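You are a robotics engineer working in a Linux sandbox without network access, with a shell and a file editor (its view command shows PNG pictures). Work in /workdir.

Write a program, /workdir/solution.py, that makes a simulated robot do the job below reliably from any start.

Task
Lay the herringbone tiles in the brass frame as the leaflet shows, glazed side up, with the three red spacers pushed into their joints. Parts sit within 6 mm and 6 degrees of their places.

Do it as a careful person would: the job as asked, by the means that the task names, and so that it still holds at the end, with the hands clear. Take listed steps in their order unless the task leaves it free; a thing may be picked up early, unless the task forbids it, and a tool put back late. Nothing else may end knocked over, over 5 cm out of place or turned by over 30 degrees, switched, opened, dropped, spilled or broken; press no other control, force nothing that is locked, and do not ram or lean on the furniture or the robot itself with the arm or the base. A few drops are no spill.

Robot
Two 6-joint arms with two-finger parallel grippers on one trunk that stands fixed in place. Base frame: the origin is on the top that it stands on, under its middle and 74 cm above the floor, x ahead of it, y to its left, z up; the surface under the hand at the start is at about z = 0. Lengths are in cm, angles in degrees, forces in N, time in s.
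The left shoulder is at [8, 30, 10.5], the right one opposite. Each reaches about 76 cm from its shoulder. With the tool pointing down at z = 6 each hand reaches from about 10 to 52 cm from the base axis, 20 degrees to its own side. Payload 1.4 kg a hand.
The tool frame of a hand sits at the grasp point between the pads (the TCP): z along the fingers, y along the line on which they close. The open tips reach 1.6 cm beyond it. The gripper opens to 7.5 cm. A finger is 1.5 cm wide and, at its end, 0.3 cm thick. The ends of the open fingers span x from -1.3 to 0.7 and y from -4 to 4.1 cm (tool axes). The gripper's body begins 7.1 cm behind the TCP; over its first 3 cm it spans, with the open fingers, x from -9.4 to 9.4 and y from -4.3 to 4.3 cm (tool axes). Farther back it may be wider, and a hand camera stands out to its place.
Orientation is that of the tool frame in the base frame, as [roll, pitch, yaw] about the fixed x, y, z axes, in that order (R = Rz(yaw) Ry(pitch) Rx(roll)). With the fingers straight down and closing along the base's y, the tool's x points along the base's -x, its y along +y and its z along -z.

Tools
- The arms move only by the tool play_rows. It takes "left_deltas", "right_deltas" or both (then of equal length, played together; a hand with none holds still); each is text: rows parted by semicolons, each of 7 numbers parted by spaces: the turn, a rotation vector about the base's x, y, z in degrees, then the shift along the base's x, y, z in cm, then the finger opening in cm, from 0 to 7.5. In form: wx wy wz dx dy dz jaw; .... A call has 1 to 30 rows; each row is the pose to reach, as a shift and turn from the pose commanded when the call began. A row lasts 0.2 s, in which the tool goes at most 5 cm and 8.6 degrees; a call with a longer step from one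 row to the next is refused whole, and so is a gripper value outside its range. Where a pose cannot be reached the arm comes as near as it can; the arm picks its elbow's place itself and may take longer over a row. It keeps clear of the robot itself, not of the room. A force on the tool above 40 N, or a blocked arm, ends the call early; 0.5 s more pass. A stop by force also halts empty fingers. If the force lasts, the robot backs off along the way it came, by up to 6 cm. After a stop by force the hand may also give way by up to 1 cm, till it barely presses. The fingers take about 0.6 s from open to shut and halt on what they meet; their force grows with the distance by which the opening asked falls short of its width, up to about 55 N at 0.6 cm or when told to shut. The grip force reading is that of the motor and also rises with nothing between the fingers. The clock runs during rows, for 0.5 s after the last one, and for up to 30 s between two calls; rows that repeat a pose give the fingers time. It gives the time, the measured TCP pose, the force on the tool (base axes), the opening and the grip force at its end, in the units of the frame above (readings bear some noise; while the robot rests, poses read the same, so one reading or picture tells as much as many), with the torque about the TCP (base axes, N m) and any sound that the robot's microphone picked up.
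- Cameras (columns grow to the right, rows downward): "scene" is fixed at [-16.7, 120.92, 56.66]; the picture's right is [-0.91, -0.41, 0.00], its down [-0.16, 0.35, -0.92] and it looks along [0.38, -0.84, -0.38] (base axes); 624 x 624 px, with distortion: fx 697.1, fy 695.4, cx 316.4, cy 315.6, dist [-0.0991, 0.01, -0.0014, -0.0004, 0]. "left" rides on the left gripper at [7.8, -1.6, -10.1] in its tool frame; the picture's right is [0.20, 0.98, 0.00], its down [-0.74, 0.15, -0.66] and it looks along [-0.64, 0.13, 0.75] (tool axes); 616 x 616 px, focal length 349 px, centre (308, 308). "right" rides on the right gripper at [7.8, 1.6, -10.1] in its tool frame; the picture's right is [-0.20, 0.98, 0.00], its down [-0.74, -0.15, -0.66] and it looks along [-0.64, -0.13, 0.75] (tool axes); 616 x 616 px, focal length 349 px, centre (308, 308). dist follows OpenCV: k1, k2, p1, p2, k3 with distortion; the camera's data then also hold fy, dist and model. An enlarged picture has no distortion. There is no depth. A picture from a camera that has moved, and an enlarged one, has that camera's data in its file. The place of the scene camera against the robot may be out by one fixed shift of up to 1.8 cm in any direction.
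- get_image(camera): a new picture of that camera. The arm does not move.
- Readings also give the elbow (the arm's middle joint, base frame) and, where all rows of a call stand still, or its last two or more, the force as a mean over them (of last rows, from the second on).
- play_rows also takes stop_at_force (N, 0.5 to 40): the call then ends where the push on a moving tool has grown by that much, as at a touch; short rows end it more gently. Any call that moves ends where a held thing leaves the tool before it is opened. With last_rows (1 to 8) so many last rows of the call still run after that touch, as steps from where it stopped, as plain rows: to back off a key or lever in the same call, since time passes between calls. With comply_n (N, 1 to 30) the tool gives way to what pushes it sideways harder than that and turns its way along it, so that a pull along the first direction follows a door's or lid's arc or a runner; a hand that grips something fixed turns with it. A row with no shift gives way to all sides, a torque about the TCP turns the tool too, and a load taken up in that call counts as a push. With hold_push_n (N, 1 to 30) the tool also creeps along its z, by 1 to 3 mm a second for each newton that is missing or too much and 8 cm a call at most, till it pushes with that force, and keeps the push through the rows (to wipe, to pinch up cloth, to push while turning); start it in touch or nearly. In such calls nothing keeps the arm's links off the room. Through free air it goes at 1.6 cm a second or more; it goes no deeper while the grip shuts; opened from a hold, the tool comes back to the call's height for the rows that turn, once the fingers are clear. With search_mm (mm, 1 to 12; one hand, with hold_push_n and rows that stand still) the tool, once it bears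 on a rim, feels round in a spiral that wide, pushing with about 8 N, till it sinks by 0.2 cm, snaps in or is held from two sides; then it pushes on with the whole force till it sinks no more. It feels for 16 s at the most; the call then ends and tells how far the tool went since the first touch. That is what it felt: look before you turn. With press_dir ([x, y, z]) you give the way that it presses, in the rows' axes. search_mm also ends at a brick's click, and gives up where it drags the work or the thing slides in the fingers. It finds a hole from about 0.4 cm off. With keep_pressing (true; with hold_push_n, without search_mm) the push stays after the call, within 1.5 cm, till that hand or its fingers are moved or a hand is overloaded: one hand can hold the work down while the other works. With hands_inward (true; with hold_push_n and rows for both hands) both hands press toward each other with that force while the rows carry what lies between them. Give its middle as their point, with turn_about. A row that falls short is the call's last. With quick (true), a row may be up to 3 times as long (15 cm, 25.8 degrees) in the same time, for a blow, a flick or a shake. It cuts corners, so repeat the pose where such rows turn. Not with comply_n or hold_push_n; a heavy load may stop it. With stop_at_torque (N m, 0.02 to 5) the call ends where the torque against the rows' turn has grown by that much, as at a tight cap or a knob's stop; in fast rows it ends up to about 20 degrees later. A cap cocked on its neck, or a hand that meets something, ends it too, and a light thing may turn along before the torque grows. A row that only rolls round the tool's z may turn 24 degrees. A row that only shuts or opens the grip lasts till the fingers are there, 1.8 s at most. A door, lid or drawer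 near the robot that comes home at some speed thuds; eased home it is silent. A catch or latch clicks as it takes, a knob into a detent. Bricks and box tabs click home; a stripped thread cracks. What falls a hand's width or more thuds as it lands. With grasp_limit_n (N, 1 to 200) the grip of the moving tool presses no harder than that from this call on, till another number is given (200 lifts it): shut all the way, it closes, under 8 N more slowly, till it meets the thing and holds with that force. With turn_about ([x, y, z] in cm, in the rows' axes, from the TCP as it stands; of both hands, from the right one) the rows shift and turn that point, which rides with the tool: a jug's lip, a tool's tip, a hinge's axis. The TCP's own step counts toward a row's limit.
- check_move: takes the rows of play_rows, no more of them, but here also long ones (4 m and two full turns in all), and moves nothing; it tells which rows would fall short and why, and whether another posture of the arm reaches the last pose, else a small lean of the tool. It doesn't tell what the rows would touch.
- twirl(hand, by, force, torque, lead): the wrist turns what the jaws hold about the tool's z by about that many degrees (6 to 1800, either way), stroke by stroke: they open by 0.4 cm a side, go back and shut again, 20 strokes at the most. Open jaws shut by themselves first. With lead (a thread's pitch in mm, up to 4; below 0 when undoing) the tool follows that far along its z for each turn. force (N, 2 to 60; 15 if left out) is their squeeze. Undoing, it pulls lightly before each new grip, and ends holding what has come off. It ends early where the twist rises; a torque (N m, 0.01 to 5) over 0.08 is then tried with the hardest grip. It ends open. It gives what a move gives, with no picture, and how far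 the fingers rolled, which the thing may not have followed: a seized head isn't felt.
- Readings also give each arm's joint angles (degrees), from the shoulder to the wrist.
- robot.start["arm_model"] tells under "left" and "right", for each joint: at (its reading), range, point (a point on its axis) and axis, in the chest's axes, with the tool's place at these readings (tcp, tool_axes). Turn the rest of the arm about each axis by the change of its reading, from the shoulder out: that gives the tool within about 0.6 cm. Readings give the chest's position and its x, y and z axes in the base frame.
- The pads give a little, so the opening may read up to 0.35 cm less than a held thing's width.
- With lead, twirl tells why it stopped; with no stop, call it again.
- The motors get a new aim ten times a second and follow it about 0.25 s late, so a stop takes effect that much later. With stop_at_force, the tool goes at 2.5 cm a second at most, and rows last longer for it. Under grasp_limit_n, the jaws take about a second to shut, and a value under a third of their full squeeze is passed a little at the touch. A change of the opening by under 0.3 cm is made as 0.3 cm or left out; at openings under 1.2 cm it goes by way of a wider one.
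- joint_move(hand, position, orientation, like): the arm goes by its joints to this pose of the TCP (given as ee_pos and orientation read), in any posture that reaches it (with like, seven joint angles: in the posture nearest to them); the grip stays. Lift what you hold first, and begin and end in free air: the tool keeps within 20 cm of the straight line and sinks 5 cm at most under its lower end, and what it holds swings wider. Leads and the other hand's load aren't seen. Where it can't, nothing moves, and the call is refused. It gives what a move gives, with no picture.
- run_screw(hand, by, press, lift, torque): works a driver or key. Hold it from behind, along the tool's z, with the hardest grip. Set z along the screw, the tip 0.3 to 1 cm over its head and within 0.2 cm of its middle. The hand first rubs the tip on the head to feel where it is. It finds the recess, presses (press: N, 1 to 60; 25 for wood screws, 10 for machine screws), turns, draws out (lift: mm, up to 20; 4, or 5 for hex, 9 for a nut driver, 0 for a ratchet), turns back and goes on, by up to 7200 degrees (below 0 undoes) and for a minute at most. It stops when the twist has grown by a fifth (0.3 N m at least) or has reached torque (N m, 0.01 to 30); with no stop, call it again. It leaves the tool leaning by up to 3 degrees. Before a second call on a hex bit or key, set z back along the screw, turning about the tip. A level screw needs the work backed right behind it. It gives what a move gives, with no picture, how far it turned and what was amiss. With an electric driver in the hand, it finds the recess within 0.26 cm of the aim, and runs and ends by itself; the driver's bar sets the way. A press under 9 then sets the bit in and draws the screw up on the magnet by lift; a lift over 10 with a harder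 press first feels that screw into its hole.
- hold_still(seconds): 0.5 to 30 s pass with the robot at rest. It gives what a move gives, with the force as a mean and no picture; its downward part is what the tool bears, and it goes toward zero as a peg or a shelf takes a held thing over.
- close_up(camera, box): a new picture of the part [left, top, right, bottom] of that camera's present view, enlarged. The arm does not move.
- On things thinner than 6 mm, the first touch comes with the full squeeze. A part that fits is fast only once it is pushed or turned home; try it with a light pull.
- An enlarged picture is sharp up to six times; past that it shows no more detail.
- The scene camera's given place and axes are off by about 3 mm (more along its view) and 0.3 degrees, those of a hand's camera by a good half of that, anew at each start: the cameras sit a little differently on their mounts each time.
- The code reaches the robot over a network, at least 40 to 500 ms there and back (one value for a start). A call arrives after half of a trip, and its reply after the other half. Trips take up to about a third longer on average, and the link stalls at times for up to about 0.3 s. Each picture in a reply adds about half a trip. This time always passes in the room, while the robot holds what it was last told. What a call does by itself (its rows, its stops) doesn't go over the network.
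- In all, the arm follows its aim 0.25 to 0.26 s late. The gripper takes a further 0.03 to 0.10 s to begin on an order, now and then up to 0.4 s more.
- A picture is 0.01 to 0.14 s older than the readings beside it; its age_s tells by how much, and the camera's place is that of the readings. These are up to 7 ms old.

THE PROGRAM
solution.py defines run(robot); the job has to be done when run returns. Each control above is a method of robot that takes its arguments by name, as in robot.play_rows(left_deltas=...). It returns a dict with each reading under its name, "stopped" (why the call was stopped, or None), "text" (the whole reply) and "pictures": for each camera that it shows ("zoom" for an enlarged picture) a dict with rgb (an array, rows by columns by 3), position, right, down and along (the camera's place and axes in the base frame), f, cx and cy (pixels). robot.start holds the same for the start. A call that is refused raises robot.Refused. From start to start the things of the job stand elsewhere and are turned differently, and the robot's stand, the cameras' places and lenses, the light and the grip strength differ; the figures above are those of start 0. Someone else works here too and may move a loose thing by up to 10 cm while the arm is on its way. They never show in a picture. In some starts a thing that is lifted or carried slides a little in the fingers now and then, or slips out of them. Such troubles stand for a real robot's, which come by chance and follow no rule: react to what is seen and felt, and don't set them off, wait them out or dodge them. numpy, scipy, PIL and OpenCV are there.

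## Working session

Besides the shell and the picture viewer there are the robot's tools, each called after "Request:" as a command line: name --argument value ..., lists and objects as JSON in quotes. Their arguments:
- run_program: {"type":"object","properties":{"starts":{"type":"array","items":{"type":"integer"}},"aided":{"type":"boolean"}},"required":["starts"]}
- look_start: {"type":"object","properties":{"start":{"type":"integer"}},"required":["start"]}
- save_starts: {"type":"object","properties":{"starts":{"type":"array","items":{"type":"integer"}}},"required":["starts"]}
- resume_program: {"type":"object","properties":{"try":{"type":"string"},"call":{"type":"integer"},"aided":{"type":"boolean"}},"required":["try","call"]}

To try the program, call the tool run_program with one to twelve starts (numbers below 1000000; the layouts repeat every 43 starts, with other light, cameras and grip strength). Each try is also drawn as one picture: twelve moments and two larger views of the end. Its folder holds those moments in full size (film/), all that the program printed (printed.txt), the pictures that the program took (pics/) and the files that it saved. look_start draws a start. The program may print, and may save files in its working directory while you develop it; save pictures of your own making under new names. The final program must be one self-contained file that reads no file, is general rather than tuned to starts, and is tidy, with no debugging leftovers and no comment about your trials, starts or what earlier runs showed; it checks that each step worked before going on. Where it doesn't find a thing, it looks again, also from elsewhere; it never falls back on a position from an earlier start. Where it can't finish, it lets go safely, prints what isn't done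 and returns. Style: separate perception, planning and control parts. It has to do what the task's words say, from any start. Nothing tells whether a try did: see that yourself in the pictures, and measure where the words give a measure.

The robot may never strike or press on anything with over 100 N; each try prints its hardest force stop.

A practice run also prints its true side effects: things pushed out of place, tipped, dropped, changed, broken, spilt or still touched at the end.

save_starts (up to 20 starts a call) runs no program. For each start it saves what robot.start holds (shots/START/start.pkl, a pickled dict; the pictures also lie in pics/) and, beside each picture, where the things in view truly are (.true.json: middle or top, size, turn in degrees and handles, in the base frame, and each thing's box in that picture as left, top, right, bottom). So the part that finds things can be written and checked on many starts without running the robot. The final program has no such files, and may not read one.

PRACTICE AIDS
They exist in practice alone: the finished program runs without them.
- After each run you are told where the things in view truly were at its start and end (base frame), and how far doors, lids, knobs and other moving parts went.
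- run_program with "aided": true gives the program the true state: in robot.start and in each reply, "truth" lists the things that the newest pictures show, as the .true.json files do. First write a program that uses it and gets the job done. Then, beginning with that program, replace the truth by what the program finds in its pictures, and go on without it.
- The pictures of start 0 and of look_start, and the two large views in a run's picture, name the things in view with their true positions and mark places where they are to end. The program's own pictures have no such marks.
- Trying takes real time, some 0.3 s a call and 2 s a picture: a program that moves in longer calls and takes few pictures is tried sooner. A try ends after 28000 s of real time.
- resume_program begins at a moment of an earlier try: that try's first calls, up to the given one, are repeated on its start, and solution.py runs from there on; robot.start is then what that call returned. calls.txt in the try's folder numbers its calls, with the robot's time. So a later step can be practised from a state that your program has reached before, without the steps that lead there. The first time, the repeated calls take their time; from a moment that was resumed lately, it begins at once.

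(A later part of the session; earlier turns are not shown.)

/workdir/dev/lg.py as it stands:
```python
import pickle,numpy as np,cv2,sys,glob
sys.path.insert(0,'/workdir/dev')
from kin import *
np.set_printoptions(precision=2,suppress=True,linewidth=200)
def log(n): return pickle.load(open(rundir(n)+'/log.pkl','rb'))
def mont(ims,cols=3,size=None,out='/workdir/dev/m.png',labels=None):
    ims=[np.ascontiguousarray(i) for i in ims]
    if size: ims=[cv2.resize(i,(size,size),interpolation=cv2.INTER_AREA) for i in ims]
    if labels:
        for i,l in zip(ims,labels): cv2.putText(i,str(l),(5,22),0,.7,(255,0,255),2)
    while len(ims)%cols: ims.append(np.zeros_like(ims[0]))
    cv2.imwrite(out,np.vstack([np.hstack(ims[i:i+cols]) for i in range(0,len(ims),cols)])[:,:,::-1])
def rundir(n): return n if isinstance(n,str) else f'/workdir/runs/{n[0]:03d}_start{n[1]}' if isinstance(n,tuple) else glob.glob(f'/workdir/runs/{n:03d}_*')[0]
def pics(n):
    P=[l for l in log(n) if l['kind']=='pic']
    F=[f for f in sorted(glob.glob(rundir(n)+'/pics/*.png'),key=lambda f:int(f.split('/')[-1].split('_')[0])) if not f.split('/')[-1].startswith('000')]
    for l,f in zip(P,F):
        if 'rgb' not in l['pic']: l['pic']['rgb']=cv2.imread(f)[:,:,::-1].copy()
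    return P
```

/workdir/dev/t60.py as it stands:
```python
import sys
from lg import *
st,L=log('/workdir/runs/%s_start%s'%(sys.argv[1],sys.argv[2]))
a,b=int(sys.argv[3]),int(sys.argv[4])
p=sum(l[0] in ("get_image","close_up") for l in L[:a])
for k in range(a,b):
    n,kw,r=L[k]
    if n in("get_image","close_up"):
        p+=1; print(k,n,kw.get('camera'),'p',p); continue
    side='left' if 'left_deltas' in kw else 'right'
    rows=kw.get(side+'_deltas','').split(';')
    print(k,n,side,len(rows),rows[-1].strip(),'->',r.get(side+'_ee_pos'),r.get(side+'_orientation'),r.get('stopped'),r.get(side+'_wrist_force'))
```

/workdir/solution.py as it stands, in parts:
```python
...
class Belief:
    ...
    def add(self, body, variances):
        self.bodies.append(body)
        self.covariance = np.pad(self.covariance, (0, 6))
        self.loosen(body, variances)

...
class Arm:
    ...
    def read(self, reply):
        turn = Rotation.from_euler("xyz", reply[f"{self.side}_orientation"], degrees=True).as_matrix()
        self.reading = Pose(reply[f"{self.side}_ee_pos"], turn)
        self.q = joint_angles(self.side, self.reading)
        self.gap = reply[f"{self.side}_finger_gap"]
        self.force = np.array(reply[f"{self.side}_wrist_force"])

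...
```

```bash
cd /workdir/dev && OMP_NUM_THREADS=1 python t60.py 027 30 753 759 | cut -c1-220; grep -n "" ../runs/028_start34/notes.txt | sed -n '/\[1000 /,$p' | cut -c1-200 | head -5; grep -c "" ../runs/028_start34/notes.txt; awk -F'[][ ]' '$2>=985' ../runs/028_start34/notes.txt | grep -v "insert: \|slide:\|lay:" | cut -c1-210 | head -90
```

```text
753 close_up right p 198
754 get_image right p 199
755 close_up right p 200
756 play_rows right 1 0.000 0.000 0.000 0.000 0.000 0.000 2.000 -> [35.44, -3.3, 8.99] [-176.9, 2.3, -108.6] None [1.1, 0.0, 0.9]
757 play_rows right 24 3.040 -11.346 -155.787 -23.925 -36.262 5.904 2.000 -> [11.67, -39.58, 14.92] [179.8, 10.0, 95.4] None [0.3, 0.1, -0.9]
758 get_image scene p 201
501
[985 p245] held True [ 0.45 -0.03  2.25] [ -6.72  15.37 -42.32] residual [-0.05  0.1   0.01 -0.02  0.09  0.05]
[990 p247] held True [ 0.45 -0.03  2.24] [ -6.65  15.29 -42.22] residual [-0.08  0.13  0.01  0.02  0.1   0.01]
[1001 p249] held True [ 0.45 -0.03  2.25] [ -6.59  15.36 -41.88] residual [ 0.01 -0.    0.08  0.05  0.13 -0.13]
[1007 p251] held True [ 0.46 -0.03  2.25] [ -6.76  15.36 -42.44] residual [ 0.01  0.02  0.   -0.03  0.01 -0.02]
[1018 p253] held True [ 0.46 -0.03  2.25] [ -6.83  15.47 -42.34] residual [-0.02  0.04  0.02 -0.03  0.07  0.04]
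[1024 p255] held True [ 0.46 -0.03  2.24] [ -6.97  15.44 -43.14] residual [ 0.01 -0.03  0.03  0.07  0.08 -0.15]
[1035 p257] held True [ 0.46 -0.03  2.25] [ -6.87  15.45 -42.84] residual [ 0.01  0.04  0.02 -0.01  0.05 -0.06]
[1041 p259] held True [ 0.46 -0.03  2.24] [ -6.83  15.25 -43.08] residual [-0.06  0.09 -0.   -0.04  0.1   0.08]
[1046 p261] held True [ 0.46 -0.03  2.24] [ -6.88  15.34 -43.28] residual [-0.01  0.04  0.03  0.01  0.09 -0.13]
[1054 p261] SETBACK the spacer doesn't find its joint
[1056 p261] STEP 27
[1058 p263] held True [ 0.46 -0.02  2.25] [ -7.33  15.84 -44.12] residual [ 0.04  0.   -0.01 -0.03  0.03 -0.13]
[1061 p265] held True [ 0.46 -0.03  2.26] [ -7.36  15.85 -44.17] residual [0. 0. 0. 0. 0. 0.]
[1068 p267] PUT AWAY spacer [ 40.12 -30.12   0.79] 0.31956049933313135
[1068 p267] STEP 28
[1091 p274] SETBACK the long white tile doesn't show where it was
[1091 p274] STEP 29
[1095 p275] search [39. -3.  1.] right 373
[1095 p275] STEP 30
[1095 p275] NUDGE long teal tile [ 0.09 -0.14  0.04 -0.24  0.09  0.59] [-0.02 -0.16 -0.04  0.1   0.23 -0.1 ] 0.0
[1106 p277] slide [-0.02 -0.15 -0.    0.    0.   -0.13] [ 0.02 -0.04] -1.0436107352941173 [1.2 0.4 4.7] [ 36.47 -11.18   2.38] [ 0.06  0.03 -0.07]
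[1108 p278] slide [-0.06 -0.05 -0.    0.    0.    0.09] [ 0.  -0.4] -1.0311309558823512 [-3.9 -2.2  3. ] [ 36.48 -11.29   2.35] [-0.12  0.    0.04]
[1110 p279] slide [-0.07 -0.04 -0.    0.    0.    0.02] [-0.11 -0.42] -1.073248529411765 [1.1 1.  4.2] [ 36.47 -11.31   2.34] [-0.12 -0.    0.02]
[1112 p280] slide [-0.06 -0.03 -0.    0.    0.   -0.21] [-0.17 -0.45] -1.0546472058823522 [1.4 2.5 5.8] [ 36.45 -11.33   2.34] [-0.11 -0.01  0.02]
[1116 p281] slid [-0.05 -0.14 -0.04] of [-0.02 -0.16  0.  ] turn 0.48483626250092016
[1116 p281] nudged [-0.05 -0.1   0.01 -0.18  0.12  1.08]
[1116 p281] STEP 31
[1116 p281] NUDGE long white tile [-0.01 -0.14  0.02 -0.11 -0.18  1.29] [ 0.01  0.16 -0.02  0.11  0.18 -0.31] 0.7965018024255766
[1125 p283] slide [ 0.01  0.14 -0.    0.    0.   -0.14] [-0.09  0.05] -1.6157106617647061 [-3.   1.5  4.5] [39.12 -3.8   2.36] [-0.09 -0.   -0.05]
[1127 p284] slide [-0.03  0.14 -0.    0.    0.   -0.26] [-0.1   0.53] -1.6430036029411768 [ 1.5 -2.8  5.6] [39.16 -3.81  2.35] [-0.09 -0.05  0.04]
[1129 p285] slide [-0.03  0.14 -0.    0.    0.   -0.26] [-0.13  0.64] -1.6626360294117664 [ 0.4 -2.3  5.1] [39.17 -3.81  2.35] [-0.1  -0.05  0.04]
[1131 p286] slide [-0.03  0.11 -0.    0.    0.   -0.06] [-0.16  0.76] -1.6511971323529417 [ 0.2 -2.7  6.2] [39.17 -3.78  2.35] [-0.1  -0.06  0.04]
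[1133 p287] slide [-0.03  0.12 -0.    0.    0.   -0.17] [-0.19  0.86] -1.6707177941176496 [ 0.6 -2.9  5.7] [39.16 -3.79  2.34] [-0.1  -0.04  0.04]
[1135 p288] slide [-0.03  0.13 -0.    0.    0.   -0.1 ] [-0.21  0.96] -1.660238602941178 [ 1.5 -2.4  4.1] [39.16 -3.78  2.34] [-0.1  -0.03  0.04]
[1137 p289] slide [-0.04  0.12 -0.    0.    0.   -0.11] [-0.24  1.06] -1.6592806617647051 [ 0.9 -3.5  4.9] [39.17 -3.77  2.34] [-0.12 -0.02  0.04]
[1139 p290] slide [-0.04  0.13 -0.    0.    0.   -0.22] [-0.28  1.15] -1.6583233088235287 [ 1.2 -3.4  4.7] [39.17 -3.77  2.34] [-0.12 -0.01  0.04]
[1141 p291] slide [-0.04  0.12 -0.    0.    0.   -0.35] [-0.32  1.24] -1.6668883823529432 [ 0.9 -1.8  4. ] [39.17 -3.77  2.34] [-0.13  0.03  0.06]
[1143 p292] slide [-0.04  0.11 -0.    0.    0.   -0.27] [-0.37  1.35] -1.6454547794117649 [ 1.  -2.5  4.1] [39.17 -3.75  2.34] [-0.13  0.02  0.05]
[1145 p293] slide [-0.04  0.11 -0.    0.    0.   -0.45] [-0.4   1.45] -1.6554859558823507 [ 1.5 -2.4  5.6] [39.17 -3.75  2.34] [-0.14  0.03  0.05]
[1147 p294] slide [-0.05  0.1  -0.    0.    0.   -0.49] [-0.4   1.48] -1.6844997794117633 [ 2.  -3.1  4.9] [39.17 -3.74  2.34] [-0.17  0.06  0.06]
[1153 p296] slid [ 0.06  0.12 -0.01] of [0.01 0.16 0.  ] turn 0.03930517038356385
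[1153 p296] nudged [ 0.06 -0.06  0.   -0.13 -0.18  1.29]
[1153 p296] STEP 32
[1158 p298] plan spacer [ 40.05 -29.95   0.76] 1 right 0 3.4 0.09 True [34.02 -6.17  2.35] 0.1
[1162 p298] pick: first [-0.03 -0.06 -0.13] [-0.03  0.12 -0.23] [ 0.3  0.1 -0.1]
[1163 p298] pick: down [0.01 0.02 0.05] [-0.02  0.12  0.07] [ 0.1 -0.2  0.8]
[1164 p298] pick: shut [0.03 0.04 0.05] [-0.05 -0.39  0.48] 1.52
[1169 p300] held True [ 0.04 -0.02  2.16] [ -0.3   -1.32 -60.69] residual [ 0.08 -0.07 -0.03 -0.26 -0.02 -0.06]
[1173 p302] held True [ 0.03 -0.02  2.17] [ -0.3   -1.27 -60.68] residual [ 0.07 -0.08  0.02 -0.23 -0.   -0.14]
[1186 p304] held True [ 0.03 -0.03  2.17] [ -0.27  -1.23 -60.72] residual [ 0.03 -0.07  0.01 -0.2  -0.04 -0.04]
[1191 p306] PLACED spacer [ 0.07 -0.06  0.02 -0.27 -0.59  0.12]
[1191 p306] STEP 33
[1191 p306] NUDGE long white tile [ 0.18  0.14  0.05 -0.16 -0.17 -0.56] [-0.1  -0.13 -0.05  0.17  0.16  0.48] 0.0
[1197 p308] SETBACK the long white tile doesn't show under the fingers
[1198 p308] STEP 34
[1198 p308] NUDGE long white tile [ 0.18  0.13  0.04 -0.16 -0.18 -0.53] [-0.09 -0.12 -0.04  0.16  0.18  0.47] 0.25
[1203 p310] SETBACK the long white tile doesn't show under the fingers
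[1204 p310] STEP 35
[1209 p312] STEP 36
[1214 p314] plan spacer [20.6  34.14  0.79] 2 left -15 3.4 0.58 True [ 28.79 -10.93   2.36] 0.7
[1217 p314] pick: first [ 0.01 -0.01 -0.02] [ 0.03 -0.07  0.02] [ 1.7 -0.1 -0.6]
[1217 p314] pick: down [ 0.01 -0.01 -0.02] [ 0.03 -0.07  0.02] [ 1.7 -0.1 -0.6]
[1218 p314] pick: shut [ 0.1  -0.01  0.  ] [-0.01 -0.16  0.02] 1.52
[1223 p316] held True [-0.21  0.04  2.08] [  3.07 -13.37 -30.92] residual [ 0.2   0.05 -0.04  0.25 -0.03  0.04]
[1227 p318] held True [-0.22  0.04  2.08] [  3.08 -13.71 -30.82] residual [ 0.12 -0.02 -0.05  0.28  0.06  0.06]
[1233 p320] held True [-0.22  0.04  2.1 ] [  3.04 -13.52 -31.35] residual [-0.03 -0.07 -0.05  0.23  0.03 -0.09]
[1239 p322] held True [-0.22  0.04  2.08] [  3.06 -13.66 -31.12] residual [ 0.07 -0.06 -0.01  0.22 -0.04  0.03]
[1249 p324] held True [-0.22  0.04  2.08] [  3.05 -13.66 -31.16] residual [ 0.11  0.01 -0.03  0.14 -0.02  0.05]
[1255 p326] held True [-0.22  0.04  2.09] [  3.09 -13.63 -31.15] residual [ 0.06 -0.01 -0.04  0.19  0.01  0.02]
[1261 p328] held True [-0.22  0.04  2.09] [  3.09 -13.57 -31.43] residual [-0.02 -0.09 -0.02  0.12  0.02 -0.08]
[1267 p330] held True [-0.22  0.04  2.08] [  3.09 -13.69 -31.19] residual [-0.02 -0.05 -0.07  0.15  0.03 -0.12]
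[1280 p332] held True [-0.22  0.04  2.08] [  3.09 -13.8  -31.16] residual [ 0.03 -0.02 -0.03  0.08  0.04 -0.02]
[1285 p334] PLACED spacer [ 0.13 -0.03 -0.08 -0.23 -0.51 -0.09]
[1285 p334] STEP 37
[1304 p343] STEP 38
```

Request:
run_program --starts '[38,39,40,41,3,8]' --aided true

```text
start 38: the program ran to its end; ended at 972 s after 854 calls; force stops 0; side effects: none; picture: runs/029_start38/film.png
truly, at the start (base frame, cm): long teal tile middle [15.7, 5.2, 0.6], turned 158.0 degrees; long teal tile middle [34.9, 9.8, 0.6], turned -151.0 degrees; long teal tile middle [49.9, 22.8, 0.6], turned 25.0 degrees; square teal tile middle [39.5, -0.1, 0.6], turned 17.0 degrees; square teal tile middle [21.3, -8.9, 0.6], turned 165.0 degrees; long white tile middle [41.6, -68.8, 0.6], turned 72.0 degrees; long white tile middle [21.3, -52.4, 0.6], turned -11.0 degrees; long white tile middle [41.1, -42.9, 0.6], turned -166.0 degrees; square white tile middle [30.4, -42.4, 0.6], turned 179.0 degrees; square white tile middle [17.4, -68.0, 0.6], turned 35.0 degrees; red tile spacer middle [43.2, 19.5, 1.4], turned -166.0 degrees; red tile spacer middle [12.2, 6.9, 2.5], turned -141.0 degrees; leaflet middle [61.3, -31.4, 13.3], turned -84.0 degrees; thinset carton middle [67.0, 21.0, 7.0], turned -82.0 degrees
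truly, at the end (base frame, cm): long teal tile middle [27.2, -20.0, 1.8], turned 91.0 degrees; long teal tile middle [37.7, -30.0, 1.8], turned -89.0 degrees; long teal tile middle [32.4, -24.9, 1.8], turned 91.0 degrees; square teal tile middle [42.7, -32.5, 1.8], turned 0.0 degrees; square teal tile middle [42.6, -17.4, 1.8], turned 89.0 degrees; long white tile middle [30.0, -32.7, 1.8], turned 1.0 degrees; long white tile middle [34.9, -17.3, 1.8], turned 0.0 degrees; long white tile middle [40.1, -22.4, 1.8], turned 180.0 degrees; square white tile middle [42.5, -27.5, 1.8], turned -90.0 degrees; square white tile middle [27.4, -27.6, 1.8], turned 90.0 degrees; red tile spacer middle [30.0, -30.2, 3.0], turned 1.0 degrees; red tile spacer middle [40.0, -19.8, 3.0], turned -1.0 degrees; red tile spacer middle [35.0, -24.9, 3.0], turned -90.0 degrees; toe kick clip middle [5.1, 60.0, 1.2], turned -90.0 degrees
Done: the ten tiles are laid and the three spacers are in their joints.
calls 854 pictures 220 cpu 91 setbacks 1 nudges 1

start 39: the program ran to its end; ended at 904 s after 713 calls; force stops 0; side effects: none; picture: runs/029_start39/film.png
truly, at the start (base frame, cm): long teal tile middle [32.8, 43.2, 0.6], turned -179.0 degrees; long teal tile middle [40.7, 61.7, 0.6], turned -144.0 degrees; long teal tile middle [11.8, 72.0, 0.6], turned 142.0 degrees; square teal tile middle [18.6, 47.9, 0.6], turned -124.0 degrees; square teal tile middle [60.3, 51.3, 0.6], turned 142.0 degrees; long white tile middle [26.5, 0.7, 0.6], turned -12.0 degrees; long white tile middle [42.9, 6.4, 0.6], turned -82.0 degrees; long white tile middle [42.0, -22.4, 0.6], turned -99.0 degrees; square white tile middle [40.7, -9.0, 0.6], turned 142.0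 degrees; square white tile middle [16.3, -7.8, 0.6], turned 129.0 degrees; red tile spacer middle [47.6, 66.7, 1.4], turned -58.0 degrees; red tile spacer middle [40.6, 59.5, 2.5], turned -66.0 degrees; red tile spacer middle [36.3, 66.1, 1.2], turned -123.0 degrees
truly, at the end (base frame, cm): long teal tile middle [37.6, 19.9, 1.8], turned 90.0 degrees; long teal tile middle [27.5, 30.0, 1.8], turned -90.0 degrees; long teal tile middle [32.5, 24.9, 1.8], turned 90.0 degrees; square teal tile middle [42.7, 32.6, 1.8], turned 180.0 degrees; square teal tile middle [42.7, 17.3, 1.8], turned 89.0 degrees; long white tile middle [40.2, 27.5, 1.8], turned -1.0 degrees; long white tile middle [35.0, 32.7, 1.8], turned 0.0 degrees; long white tile middle [29.8, 17.3, 1.8], turned -180.0 degrees; square white tile middle [27.4, 22.4, 1.8], turned 89.0 degrees; square white tile middle [42.7, 22.4, 1.8], turned 90.0 degrees; red tile spacer middle [30.0, 19.9, 3.0], turned 1.0 degrees; red tile spacer middle [40.1, 30.1, 3.0], turned 0.0 degrees; red tile spacer middle [35.1, 25.0, 3.0], turned -89.0 degrees
Done: the ten tiles are laid and the three spacers are in their joints.
calls 713 pictures 192 cpu 76 setbacks 3 nudges 1

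start 40: the program ran to its end; ended at 1452 s after 968 calls; force stops 0; side effects: none; picture: runs/029_start40/film.png
truly, at the start (base frame, cm): long teal tile middle [37.0, 48.7, 0.6], turned 97.0 degrees; long teal tile middle [47.1, 47.8, 0.6], turned 67.0 degrees; long teal tile middle [30.8, 29.1, 0.6], turned -142.0 degrees; square teal tile middle [44.4, 22.7, 0.6], turned 99.0 degrees; square teal tile middle [19.5, 19.9, 0.6], turned -36.0 degrees; long white tile middle [42.9, -38.0, 0.6], turned 11.0 degrees; long white tile middle [8.0, -13.9, 0.6], turned 123.0 degrees; long white tile middle [27.3, -29.9, 0.6], turned 33.0 degrees; square white tile middle [36.6, -12.4, 0.6], turned 80.0 degrees; square white tile middle [38.6, -24.7, 0.6], turned 160.0 degrees; red tile spacer middle [24.2, 29.6, 1.4], turned -5.0 degrees; red tile spacer middle [27.0, 9.1, 2.7], turned 30.0 degrees; red tile spacer middle [37.8, 31.4, 1.2], turned 25.0 degrees; leaflet middle [64.4, -7.9, 13.3], turned -92.0 degrees; thinset carton middle [67.0, 51.0, 7.0], turned -82.0 degrees
truly, at the end (base frame, cm): long teal tile middle [37.7, -0.1, 1.8], turned -90.0 degrees; long teal tile middle [32.5, 5.0, 1.8], turned -90.0 degrees; long teal tile middle [27.3, 10.1, 1.8], turned 90.0 degrees; square teal tile middle [42.7, 12.7, 1.8], turned 90.0 degrees; square teal tile middle [42.6, -2.7, 1.8], turned 90.0 degrees; long white tile middle [35.0, 12.6, 1.8], turned 2.0 degrees; long white tile middle [30.0, -2.6, 1.8], turned -1.0 degrees; long white tile middle [40.3, 7.7, 1.8], turned 0.0 degrees; square white tile middle [27.5, 2.4, 1.8], turned 0.0 degrees; square white tile middle [42.7, 2.5, 1.8], turned -180.0 degrees; red tile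 spacer middle [40.2, 10.2, 3.0], turned 0.0 degrees; red tile spacer middle [30.0, -0.1, 3.0], turned 0.0 degrees; red tile spacer middle [35.2, 5.2, 3.0], turned -90.0 degrees
Done: the ten tiles are laid and the three spacers are in their joints.
calls 968 pictures 284 cpu 131 setbacks 1 nudges 15

start 41: the program ran to its end; ended at 1004 s after 771 calls; force stops 0; side effects: none; picture: runs/029_start41/film.png
truly, at the start (base frame, cm): long teal tile middle [28.5, 54.7, 0.6], turned -47.0 degrees; long teal tile middle [46.4, 68.0, 0.6], turned -154.0 degrees; long teal tile middle [20.1, 40.2, 0.6], turned -105.0 degrees; square teal tile middle [16.3, 67.5, 0.6], turned -122.0 degrees; square teal tile middle [44.1, 56.3, 0.6], turned 98.0 degrees; long white tile middle [29.7, -4.0, 0.6], turned -33.0 degrees; long white tile middle [11.4, -0.3, 0.6], turned -63.0 degrees; long white tile middle [32.4, 8.5, 0.6], turned -15.0 degrees; square white tile middle [43.4, 4.6, 0.6], turned -66.0 degrees; red tile spacer middle [22.0, 50.5, 1.2], turned -117.0 degrees; red tile spacer middle [53.5, 62.9, 1.2], turned 118.0 degrees
truly, at the end (base frame, cm): long teal tile middle [32.5, 24.9, 1.8], turned -90.0 degrees; long teal tile middle [27.4, 30.0, 1.8], turned 91.0 degrees; long teal tile middle [37.4, 19.8, 1.8], turned -92.0 degrees; square teal tile middle [42.5, 17.2, 1.8], turned 90.0 degrees; square teal tile middle [42.7, 32.7, 1.8], turned 90.0 degrees; long white tile middle [40.1, 27.6, 1.8], turned 1.0 degrees; long white tile middle [35.0, 32.6, 1.8], turned 1.0 degrees; long white tile middle [29.9, 17.3, 1.8], turned -2.0 degrees; square white tile middle [27.3, 22.6, 1.8], turned -1.0 degrees; square white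 tile middle [42.7, 22.4, 1.8], turned -90.0 degrees; red tile spacer middle [40.1, 30.2, 3.0], turned 0.0 degrees; red tile spacer middle [29.8, 19.8, 3.0], turned -1.0 degrees; red tile spacer middle [35.0, 25.0, 3.0], turned -91.0 degrees
Done: the ten tiles are laid and the three spacers are in their joints.
calls 771 pictures 208 cpu 143 setbacks 0 nudges 1

start 3: the program ran to its end; ended at 978 s after 784 calls; force stops 0; side effects: none; picture: runs/029_start3/film.png
truly, at the start (base frame, cm): long teal tile middle [36.8, 18.4, 0.6], turned -59.0 degrees; long teal tile middle [25.0, -2.2, 0.6], turned -1.0 degrees; long teal tile middle [16.7, 13.2, 0.6], turned 101.0 degrees; square teal tile middle [40.6, -2.4, 0.6], turned -62.0 degrees; square teal tile middle [41.7, 6.0, 0.6], turned -164.0 degrees; long white tile middle [30.3, -42.9, 0.6], turned -145.0 degrees; long white tile middle [30.8, -73.6, 0.6], turned 159.0 degrees; long white tile middle [41.2, -59.2, 0.6], turned 118.0 degrees; square white tile middle [13.6, -54.1, 0.6], turned -24.0 degrees; square white tile middle [16.3, -37.7, 0.6], turned -85.0 degrees; red tile spacer middle [36.2, -10.6, 1.4], turned -159.0 degrees; red tile spacer middle [32.3, 6.6, 1.2], turned -179.0 degrees; red tile spacer middle [17.7, 4.7, 1.2], turned 155.0 degrees; leaflet middle [63.3, -39.1, 13.3], turned -90.0 degrees; thinset carton middle [67.0, 21.0, 7.0], turned -82.0 degrees
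truly, at the end (base frame, cm): long teal tile middle [27.4, -19.9, 1.8], turned -89.0 degrees; long teal tile middle [37.5, -30.2, 1.8], turned -90.0 degrees; long teal tile middle [32.5, -24.9, 1.8], turned 90.0 degrees; square teal tile middle [42.7, -17.4, 1.8], turned -88.0 degrees; square teal tile middle [42.6, -32.7, 1.8], turned -180.0 degrees; long white tile middle [40.1, -22.6, 1.8], turned -180.0 degrees; long white tile middle [30.0, -32.6, 1.8], turned -179.0 degrees; long white tile middle [35.0, -17.4, 1.8], turned 180.0 degrees; square white tile middle [42.6, -27.6, 1.8], turned 0.0 degrees; square white tile middle [27.3, -27.5, 1.8], turned -89.0 degrees; red tile spacer middle [40.2, -20.0, 3.0], turned 0.0 degrees; red tile spacer middle [35.0, -25.1, 3.0], turned -91.0 degrees; red tile spacer middle [29.9, -30.0, 3.0], turned 0.0 degrees
Done: the ten tiles are laid and the three spacers are in their joints.
calls 784 pictures 193 cpu 92 setbacks 3 nudges 1

start 8: the program ran to its end; ended at 1141 s after 908 calls; force stops 0; side effects: none; picture: runs/029_start8/film.png
truly, at the start (base frame, cm): long teal tile middle [18.5, 11.9, 0.6], turned 16.0 degrees; long teal tile middle [38.4, 18.6, 0.6], turned 5.0 degrees; long teal tile middle [31.1, 32.0, 0.6], turned -86.0 degrees; square teal tile middle [46.2, 35.8, 0.6], turned -152.0 degrees; square teal tile middle [42.6, 27.2, 0.6], turned -26.0 degrees; long white tile middle [11.8, -5.1, 0.6], turned -80.0 degrees; long white tile middle [21.6, -37.7, 0.6], turned -12.0 degrees; long white tile middle [47.5, -39.7, 0.6], turned -90.0 degrees; square white tile middle [36.3, -42.9, 0.6], turned -21.0 degrees; square white tile middle [47.0, -24.0, 0.6],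 turned -159.0 degrees; red tile spacer middle [57.1, 22.2, 1.4], turned 34.0 degrees; red tile spacer middle [27.5, 42.4, 1.2], turned 69.0 degrees; red tile spacer middle [39.8, 11.8, 1.2], turned -116.0 degrees; thinset carton middle [67.0, 41.0, 7.0], turned -82.0 degrees; leaflet middle [63.6, -8.8, 13.3], turned -91.0 degrees
truly, at the end (base frame, cm): long teal tile middle [37.5, -10.1, 1.8], turned 89.0 degrees; long teal tile middle [32.5, -5.0, 1.8], turned -90.0 degrees; long teal tile middle [27.4, 0.1, 1.8], turned -89.0 degrees; square teal tile middle [42.6, -12.6, 1.8], turned -90.0 degrees; square teal tile middle [42.7, 2.6, 1.8], turned 1.0 degrees; long white tile middle [35.0, 2.7, 1.8], turned 1.0 degrees; long white tile middle [29.9, -12.7, 1.8], turned 0.0 degrees; long white tile middle [40.2, -2.6, 1.8], turned -2.0 degrees; square white tile middle [27.3, -7.5, 1.8], turned 0.0 degrees; square white tile middle [42.7, -7.6, 1.8], turned -180.0 degrees; red tile spacer middle [35.0, -5.0, 3.0], turned -90.0 degrees; red tile spacer middle [29.9, -10.0, 3.0], turned -1.0 degrees; red tile spacer middle [40.2, 0.0, 3.0], turned -1.0 degrees; toe kick clip middle [14.6, 79.9, 1.2], turned -84.0 degrees; toe kick clip middle [5.1, 80.0, 1.2], turned -90.0 degrees
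Done: the ten tiles are laid and the three spacers are in their joints.
calls 908 pictures 261 cpu 110 setbacks 0 nudges 7
```

```bash
cd /workdir/dev && OMP_NUM_THREADS=1 python score.py 29 2>&1 | tail -40; cat ../src/p9_hands.py
```

```text
029_start3 t=978 calls 784 pics 193 nudges 1 staged 3 fetch 0 search 2 pecks 3
    OK   tiles 10 (max 0.15 cm 2.0 deg) spacers 3 (max 0.14 cm 1.0 deg tilt 0 z [3. 3. 3.])
      [211 p55] the right arm stopped (stopped in row 10 (right hand): the held thing left the tool; the commanded pose is now the measured one)
      [225 p58] the spacer doesn't show where it was
      [272 p67] the right arm stopped (stopped in row 4 (right hand): the held thing left the tool; the commanded pose is now the measured one)
029_start8 t=1140 calls 908 pics 261 nudges 7 staged 2 fetch 0 search 0 pecks 3
    OK   tiles 10 (max 0.18 cm 2.0 deg) spacers 3 (max 0.14 cm 1.0 deg tilt 0 z [3. 3. 3.])
029_start38 t=972 calls 854 pics 220 nudges 1 staged 4 fetch 0 search 0 pecks 10
    OK   tiles 10 (max 0.18 cm 1.0 deg) spacers 3 (max 0.14 cm 1.0 deg tilt 0 z [3. 3. 3.])
      [212 p57] the fingers met something on their way down to the long teal tile
029_start39 t=904 calls 713 pics 192 nudges 1 staged 2 fetch 1 search 1 pecks 3
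    OK   tiles 10 (max 0.18 cm 1.0 deg) spacers 3 (max 0.10 cm 1.0 deg tilt 0 z [3. 3. 3.])
      [251 p67] the long white tile doesn't show between the fingers
      [611 p159] the fingers met something on their way down to the spacer
      [626 p163] the fingers met something on their way down to the spacer
029_start40 t=1452 calls 968 pics 284 nudges 15 staged 1 fetch 0 search 0 pecks 3
    OK   tiles 10 (max 0.25 cm 2.0 deg) spacers 3 (max 0.28 cm 0.0 deg tilt 0 z [3. 3. 3.])
      [473 p116] the long white tile doesn't show under the fingers
029_start41 t=1004 calls 771 pics 208 nudges 1 staged 6 fetch 0 search 0 pecks 7
    OK   tiles 10 (max 0.21 cm 2.0 deg) spacers 3 (max 0.14 cm 1.0 deg tilt 0 z [3. 3. 3.])

# ======================================================================================
# Control: taking, setting down and pushing things
# ======================================================================================

class Hands:
    """The handling steps; each checks its outcome and raises a Setback if it has failed."""
    # In a slide the command lies this far under the fingertips, and moves this far between looks.
    SLIDE_PRESS, SLIDE_STEP = 0.85, 2.0
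    FULL_GRIP, TOWING_GRIP, LIGHT_GRIP = 200, 15, 8
    # A tile drops between fingers that are barely open, which keeps it from drifting sideways.
    GUIDING = TILE_WIDTH + 0.18
    # Where to feel for the joint, about the spot at which the pictures have it.
    PECKS = [(0, 0), (0.14, 0.14), (-0.14, -0.14), (0.14, -0.14), (-0.14, 0.14),
             (0.28, 0), (-0.28, 0), (0, 0.28), (0, -0.28)]

    def __init__(self, rig):
        self.rig, self.world = rig, rig.world

    def inspect(self, arm, thing):
        """Measures a resting thing from where the arm is; tells whether it showed well enough."""
        view, seen = self.rig.look(arm)
        if isinstance(thing, Tile) or thing not in seen:
            return thing in seen
        enlarged = self.rig.enlarged(arm, view.camera, thing.middle, 2.9)
        return self.world.measure_spacer(thing, view_of(enlarged, view.tool))

    def withdraw(self, arm, height=HOVER):
        """Goes straight up, or as far as the joints allow."""
        room = self.rig.room(arm.side)
        rise = next((rise for rise in (height, height * 0.7) if room.margin(arm.tool.raised(rise)) > 1), height * 0.4)
        arm.glide(arm.tool.raised(rise))

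    def pick(self, arm, thing, hold):
        """Takes a thing from the hover above it."""
        tile, rough = isinstance(thing, Tile), hold.opening == ROUGH_OPENING
        above = 1.3 if tile else 2.6 if rough else 1.9
        arm.glide(drawn_back(thing.pose @ hold.grasp, above + 0.1), hold.opening)
        if tile and hold.opening < TILE_OPENINGS[0]:
            self.rig.look(arm)
        grasp = thing.pose @ hold.grasp
        arm.settle(drawn_back(grasp, above), 0.1, tries=2)
        arm.glide(grasp, pace=0.5)
        note("pick: first", arm.error(grasp), arm.force)  #DEV
        if arm.error(grasp)[0][2] > -0.8:
            arm.settle(grasp, 0.08)
        note("pick: down", arm.error(grasp), arm.force)  #DEV
        shift = arm.error(grasp)[0]
        if norm(shift[:2]) > 0.3 or shift[2] < -0.25:
            self.world.disturb(thing)
            raise Setback(f"the fingers met something on their way down to the {thing}")
        arm.set_jaw(0.0, grasp_limit_n=self.LIGHT_GRIP if rough else self.FULL_GRIP)
        note("pick: shut", arm.error(grasp), arm.gap)  #DEV
        if not (tile or rough) and arm.gap > 2 * Spacer.FLANGE - 0.45:
            # The fingers have caught the flange, so they try a little farther up the knob.
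            arm.set_jaw(SPACER_OPENINGS[0])
            arm.settle(grasp.shifted(0.5 * np.maximum(thing.pose.R[:, 2], [-1, -1, 0])), 0.08)
            arm.set_jaw(0.0)
            note("pick: again", arm.error(grasp), arm.gap)  #DEV
        if not self.fits(arm.gap, thing, hold):
            arm.set_jaw(hold.opening)
            self.world.disturb(thing)
            raise Setback(f"the fingers didn't close on the {thing}")
        self.world.take_off(thing)
        thing.pose = arm.tool.inverse @ thing.pose
        arm.held, arm.hold = thing, hold
        arm.glide(arm.tool.raised(0.8), pace=0.4)
        self.check_grip(arm)
        self.withdraw(arm, HOVER - 0.8)
        self.check_grip(arm)

    @staticmethod
    def fits(gap, thing, hold):
        """Whether the opening of the shut fingers is that of a good grip on a thing."""
        if hold.opening == ROUGH_OPENING:
            return 0.9 < gap < 3.4
        width = TILE_WIDTH if isinstance(thing, Tile) else 2 * Spacer.KNOB
        return width - 0.42 < gap < width + 0.15

    def check_grip(self, arm):
        if not self.fits(arm.gap, arm.held, arm.hold):
            raise Setback(f"the {arm.held} has slipped in the fingers")

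    def look_holding(self, arm):
        """Measures the held thing and the surroundings; tells whether the thing showed."""
        self.check_grip(arm)
        picture, thing = self.rig.picture(arm), arm.held
        if isinstance(thing, Tile):
            measured = measure_held_tile(picture, thing)
        else:
            measured = measure_held_spacer(self.rig.enlarged(arm, picture.camera(Pose()), thing.middle, 2.6), thing)
        self.rig.look(arm, picture)
        note("held", measured, thing.pose.p, rotation_vector(thing.pose.R @ DOWN), "residual", arm.residual)  #DEV
        return measured

    def let_go(self, arm, *openings):
        arm.ease_off()
        thing = arm.held
        arm.held, thing.pose = None, arm.tool @ thing.pose
        self.world.put_on(thing)
        for opening in openings:
            arm.set_jaw(opening)
        arm.glide(arm.tool.raised(1.0), pace=0.5)
        self.withdraw(arm, HOVER - 1.0)

    def abandon(self, arm):
        """Opens the fingers after the held thing has got away from them."""
        self.world.lose(arm.held, arm.tool.p)
        arm.held = None
        arm.set_jaw(TILE_RELEASE)

    def carry(self, arm, target):
        self.rig.travel(arm, (target @ arm.held.pose.inverse).raised(HOVER))
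        self.check_grip(arm)

    def set_aside(self, arm, target):
        """Sets the held thing down on the table."""
        thing, tile = arm.held, isinstance(arm.held, Tile)
        self.carry(arm, target)
        self.look_holding(arm)
        room = self.rig.room(arm.side)
        if not tile:
            target = set_down(thing, target.p * [1, 1, 0], arm.tool.R @ thing.pose.R)
        tool = target @ thing.pose.inverse
        opening = TILE_OPENINGS[1] if tile else max(arm.hold.opening, SPACER_OPENINGS[0])
        spare = room.clearance(Pose.stack([tool]), opening)[0]
        if footprint_room(room, thing, target) < 0.6 or room.margin(tool) < 1 or spare < -0.6:
            raise Setback(f"there is no room for the {thing} at the chosen place")
        tool = tool.raised(max(-spare - 0.1, 0))
        arm.glide(tool.raised(0.8))
        arm.glide(tool, pace=0.4)
        self.check_grip(arm)
        self.let_go(arm, opening)

    def lower_and_leave(self, arm):
        """Sets the held thing down on whatever lies under it."""
        points = (arm.tool @ arm.held.pose).apply(arm.held.hull)
        arm.glide(arm.tool.raised(0.1 - (points[:, 2] - self.world.ground(points)).min()), pace=0.5)
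        self.let_go(arm, arm.gap + 1.0)

    def slide(self, arm, tile, touch, goal, fine):
        """Slides a tile under the fingertips, from the hover above it; goal gives its aim.

        The soft arm winds up by about a centimetre before the tile follows, so a fine slide goes
        by sight. A coarse one also goes on where the view is too flat to make the tile out.
        """
        def missing():
            return tile.aligned(goal()).step_to(goal()) * [1, 1, 0, 0, 0, 1]

        def followed():
            return tile in self.rig.look(arm)[1] or (not fine and tile in self.world.things)

        tolerance = 0.07 if fine else 0.8
        arm.glide((tile.pose @ touch).raised(0.9), SLIDE_OPENING)
        if not followed():
            raise Setback(f"the {tile} doesn't show under the fingers")
        arm.settle((tile.pose @ touch).raised(0.5), 0.15, tries=2)
        arm.glide(tile.pose @ touch, pace=0.5)
        press = self.SLIDE_PRESS * arm.softness
        for _ in range(3):
            if arm.lag[2] > 0.2 - press:
                arm.push(arm.give * max(-press - arm.lag[2], -0.7 * press))
        note("slide: down", arm.error(tile.pose @ touch), arm.lag[:3], arm.force)  #DEV
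        slack, first_touch = np.r_[unit(missing()[:3]) * 0.4, 0, 0, 0], (tile.pose.inverse @ arm.tool).p
        for _ in range(12):
            step, grip = missing(), arm.tool.inverse @ tile.pose
            note("slide", step, arm.windup[:2], arm.lag[2], arm.force, tile.pose.p, grip.inverse.p - touch.p)  #DEV
            arrived = norm(step[:2]) < tolerance and abs(step[5]) < 13 * tolerance
            if arrived or norm(arm.windup[:2]) > 1.4 + press or norm(grip.inverse.p - first_touch) > 1.3:
                break
            press = self.SLIDE_PRESS * arm.softness
            move = arm.tool.step_to(tile.pose.nudged(step * min(self.SLIDE_STEP / norm(step[:2]), 1)) @ grip.inverse)
            arm.push(move + slack + arm.give * np.clip(-press - arm.lag[2], -0.4, 0.3))
            slack = 0
            tile.pose = tile.pose.nudged(tile.pose.step_to(arm.tool @ grip) * [1, 1, 0, 0, 0, 1])
            self.world.disturb(tile)
            if not followed():
                break
        arm.push(-0.8 * arm.windup)
        arm.ease_off()
        self.withdraw(arm)
        self.world.disturb(tile)

    def drag(self, arm, tile, touch, opening, shift):
        """Rakes or tows a tile along the table, from the hover above it."""
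        slack = RAKE_SLACK if opening == RAKE_OPENING else 0.0
        arm.glide((tile.pose @ touch).raised(1.6), opening)
        self.rig.look(arm)
        start = tile.pose @ touch
        arm.settle(start.raised(1.3), 0.15, tries=2)
        arm.glide(start, pace=0.5)
        arm.settle(start, 0.15, tries=2)
        note("drag: down", arm.error(start), arm.lag[:3], arm.force)  #DEV
        self.world.disturb(tile)
        if arm.error(start)[0][2] < -0.4:
            raise Setback(f"the fingers don't get down beside the {tile}")
        if opening == TOW_OPENING:
            arm.set_jaw(0.0, grasp_limit_n=self.TOWING_GRIP)
            note("drag: shut", arm.gap)  #DEV
        try:
            for share in np.linspace(0, 1, int(norm(shift) / 3) + 2)[1:]:
                if arm.gap < 2 or norm(arm.lag[:3]) > 2.5:
                    break
                if norm(arm.lag[:3]) > 1.1 and arm.force[2] > 2:
                    # Fingertips that rub on the table hold the soft arm back.
                    start = start.raised(0.3)
                arm.glide(start.shifted(shift * share), pace=0.5)
                note("drag", arm.error(start.shifted(shift * share)), arm.lag[:3], arm.force, arm.gap)  #DEV
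            arm.ease_off()
        finally:
            arm.set_jaw(opening)
        moved = unit(shift) * max((arm.tool.p - start.p) @ unit(shift) - slack, 0)
        tile.pose = tile.pose.shifted(moved)
        self.world.disturb(tile, doubt=(0.7, 20.0))
        arm.glide(start.shifted(moved).raised(0.4))
        self.withdraw(arm)

    def lay(self, arm, target, goal):
        """Lowers the held tile into its place; goal gives that place as the map has it."""
        tile = arm.held
        self.carry(arm, target)

        def aim():
            """The tool's pose for letting go, and the height of the tile's face at that."""
            if not self.look_holding(arm):
                raise Setback(f"the {tile} doesn't show between the fingers")
            room = self.rig.room(arm.side)
            release = release_pose(room, tile, tile.pose.inverse, goal(), most_drop=1.6)
            if release is None or room.margin(release @ tile.pose.inverse) < 1:
                raise Setback(f"the {tile} can't be laid as it is held")
            return release @ tile.pose.inverse, release.p[2]

        def align(level, tolerance):
            """Brings the tile over its place at a level; tells whether it got down that far."""
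            for _ in range(4):
                tool, release = aim()
                pose = tool.raised(max(level - release, 0))
                shift, turn = arm.error(pose)
                note("lay: align", round(level, 2), shift, turn, arm.lag[:3])  #DEV
                if shift[2] < -0.3 and arm.lag[2] < -0.55:
                    return False
                if norm(shift[:2]) < tolerance and abs(turn[2]) < 8 * tolerance and abs(shift[2]) < 0.15:
                    break
                arm.settle(pose, tolerance / 2, tries=3)
            return True

        over, inside = LAID_TOP + TILE_THICK + 0.35, LAID_TOP + 0.25
        for _ in range(2):
            tool, release = aim()
            arm.glide(tool.raised(max(over - release, 0)))
            align(over, 0.09)
            arm.glide(arm.tool.raised(max(inside, release) - (arm.tool @ tile.pose).p[2]), pace=0.3)
            if align(inside, 0.08):
                break
            self.withdraw(arm, 2.5)
        else:
            raise Setback(f"the {tile} doesn't go down into its place")
        if release < inside:
            arm.glide(arm.tool.raised(release - inside), pace=0.3)
        self.let_go(arm, self.GUIDING, TILE_RELEASE)

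    def insert(self, arm, target, goal):
        """Feels the held spacer's blades into their joint and pushes them home."""
        spacer, above = arm.held, Spacer.BLADE + 0.25
        self.carry(arm, target)

        def aim(offset=(0, 0)):
            if not (self.look_holding(arm) and spacer.turn_known):
                raise Setback("the spacer doesn't show between the fingers")
            tool = goal() @ Pose([*offset, 0]) @ spacer.pose.inverse
            room = self.rig.room(arm.side)
            if room.margin(tool) < 1 or room.clearance(Pose.stack([tool]), SPACER_RELEASE)[0] < -0.2:
                raise Setback("the spacer can't be put in as it is held")
            return tool

        tool = aim()
        arm.glide(tool.raised(above + 0.8))
        for offset in self.PECKS:
            arm.glide(tool.raised(above), pace=0.5)
            for _ in range(4):
                tool = aim(offset)
                shift, turn = arm.error(tool.raised(above))
                note("insert: above", offset, shift, turn)  #DEV
                arm.settle(tool.raised(above), 0.04)
                if norm(shift[:2]) < 0.1 and norm(turn) < 1.5:
                    break
            for height in (0.6, 0.25, -0.3):
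                arm.glide(tool.raised(height), pace=0.3)
                note("insert: down", height, arm.error(tool), arm.force, arm.lag[:3])  #DEV
            if arm.error(tool)[0][2] > -0.5:
                break
            arm.ease_off()
        else:
            raise Setback("the spacer doesn't find its joint")
        self.press_home(arm, tool)
        if self.look_holding(arm) and (arm.tool @ spacer.pose).p[2] > LAID_TOP + 0.3:
            raise Setback("the spacer doesn't go all the way into its joint")
        self.let_go(arm, SPACER_RELEASE)

    @staticmethod
    def press_home(arm, tool):
        """Presses straight down firmly, and harder while the tool stays above a pose."""
        for _ in range(9):
            arm.push(arm.tool.step_to(tool) * [0.6, 0.6, 0, 0.3, 0.3, 0] - 0.5 * arm.give)
            note("insert: press", arm.error(tool), arm.force, arm.lag[:3])  #DEV
            seated = arm.error(tool)[0][2] > -0.12
            if -arm.lag[2] > (1.7 if seated else 4.0) or arm.force[2] > 26:
                break
        arm.ease_off()
```

```bash
cd /workdir && cp -r src src_v21 && cat dev/build.sh && dev/build.sh final && wc -l solution.py && grep -n "DEV\|note(\|open(\|pickle\|truth\|print(" solution.py; awk 'length>120' solution.py | wc -l; awk 'length>120 {print FILENAME":"NR": "length}' solution.py
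```

```text
#!/bin/bash
# build.sh          -> dev/sol.py (module for offline tests)
# build.sh dev [x]  -> also solution.py with dev hooks (and an experiment file)
# build.sh final    -> also the plain solution.py (lines marked #DEV left out)
cd /workdir; cat src/p*.py dev/hooks.py > dev/sol.py
if [ "$1" = dev ]; then cat src/p*.py dev/hooks.py $2 > solution.py; fi
if [ "$1" = final ]; then cat src/p*.py | grep -v '#DEV$' > solution.py; fi
3218 solution.py
2991:        print(self.report())
11
solution.py:550: 121
solution.py:1346: 121
solution.py:1370: 121
solution.py:1625: 123
solution.py:1703: 122
solution.py:1736: 121
solution.py:2117: 122
solution.py:2207: 125
solution.py:2290: 122
solution.py:3137: 123
solution.py:3160: 122
```

```bash
cd /workdir && cat > dev/unused.py <<'EOF'
import ast, sys, re, collections
src=open('/workdir/solution.py').read()
tree=ast.parse(src)
names=collections.Counter(re.findall(r'[A-Za-z_][A-Za-z_0-9]*', src))
for node in ast.walk(tree):
    if isinstance(node,(ast.FunctionDef,ast.ClassDef)) and names[node.name]<2 and not node.name.startswith('__'):
        print('unused def',node.name,node.lineno)
    if isinstance(node,(ast.Import,ast.ImportFrom)):
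        for a in node.names:
            if names[(a.asname or a.name).split('.')[0]]<2: print('unused import',a.name)
for node in ast.walk(tree):
    if isinstance(node,(ast.Module,ast.ClassDef)):
        for st in node.body:
            if isinstance(st,ast.Assign):
                for t in ast.walk(st.targets[0]):
                    if isinstance(t,ast.Name) and names[t.id]<2: print('unused const',t.id,t.lineno)
# locals and arguments that are never read
for fn in ast.walk(tree):
    if isinstance(fn,ast.FunctionDef):
        stores={n.id:n.lineno for n in ast.walk(fn) if isinstance(n,ast.Name) and isinstance(n.ctx,ast.Store)}
        stores.update({a.arg:a.lineno for a in fn.args.args if a.arg not in('self','cls')})
        loads={n.id for n in ast.walk(fn) if isinstance(n,ast.Name) and isinstance(n.ctx,ast.Load)}
        for k,l in stores.items():
            if k not in loads and k!='_': print('unused local',fn.name,k,l)
# attributes set but never read
st=collections.defaultdict(list); ld=set()
for n in ast.walk(tree):
    if isinstance(n,ast.Attribute):
        (st[n.attr].append(n.lineno) if isinstance(n.ctx,ast.Store) else ld.add(n.attr))
for k,v in st.items():
    if k not in ld: print('unread attr',k,v)
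EOF
python dev/unused.py
```

```text
unused local edges fine 666
```

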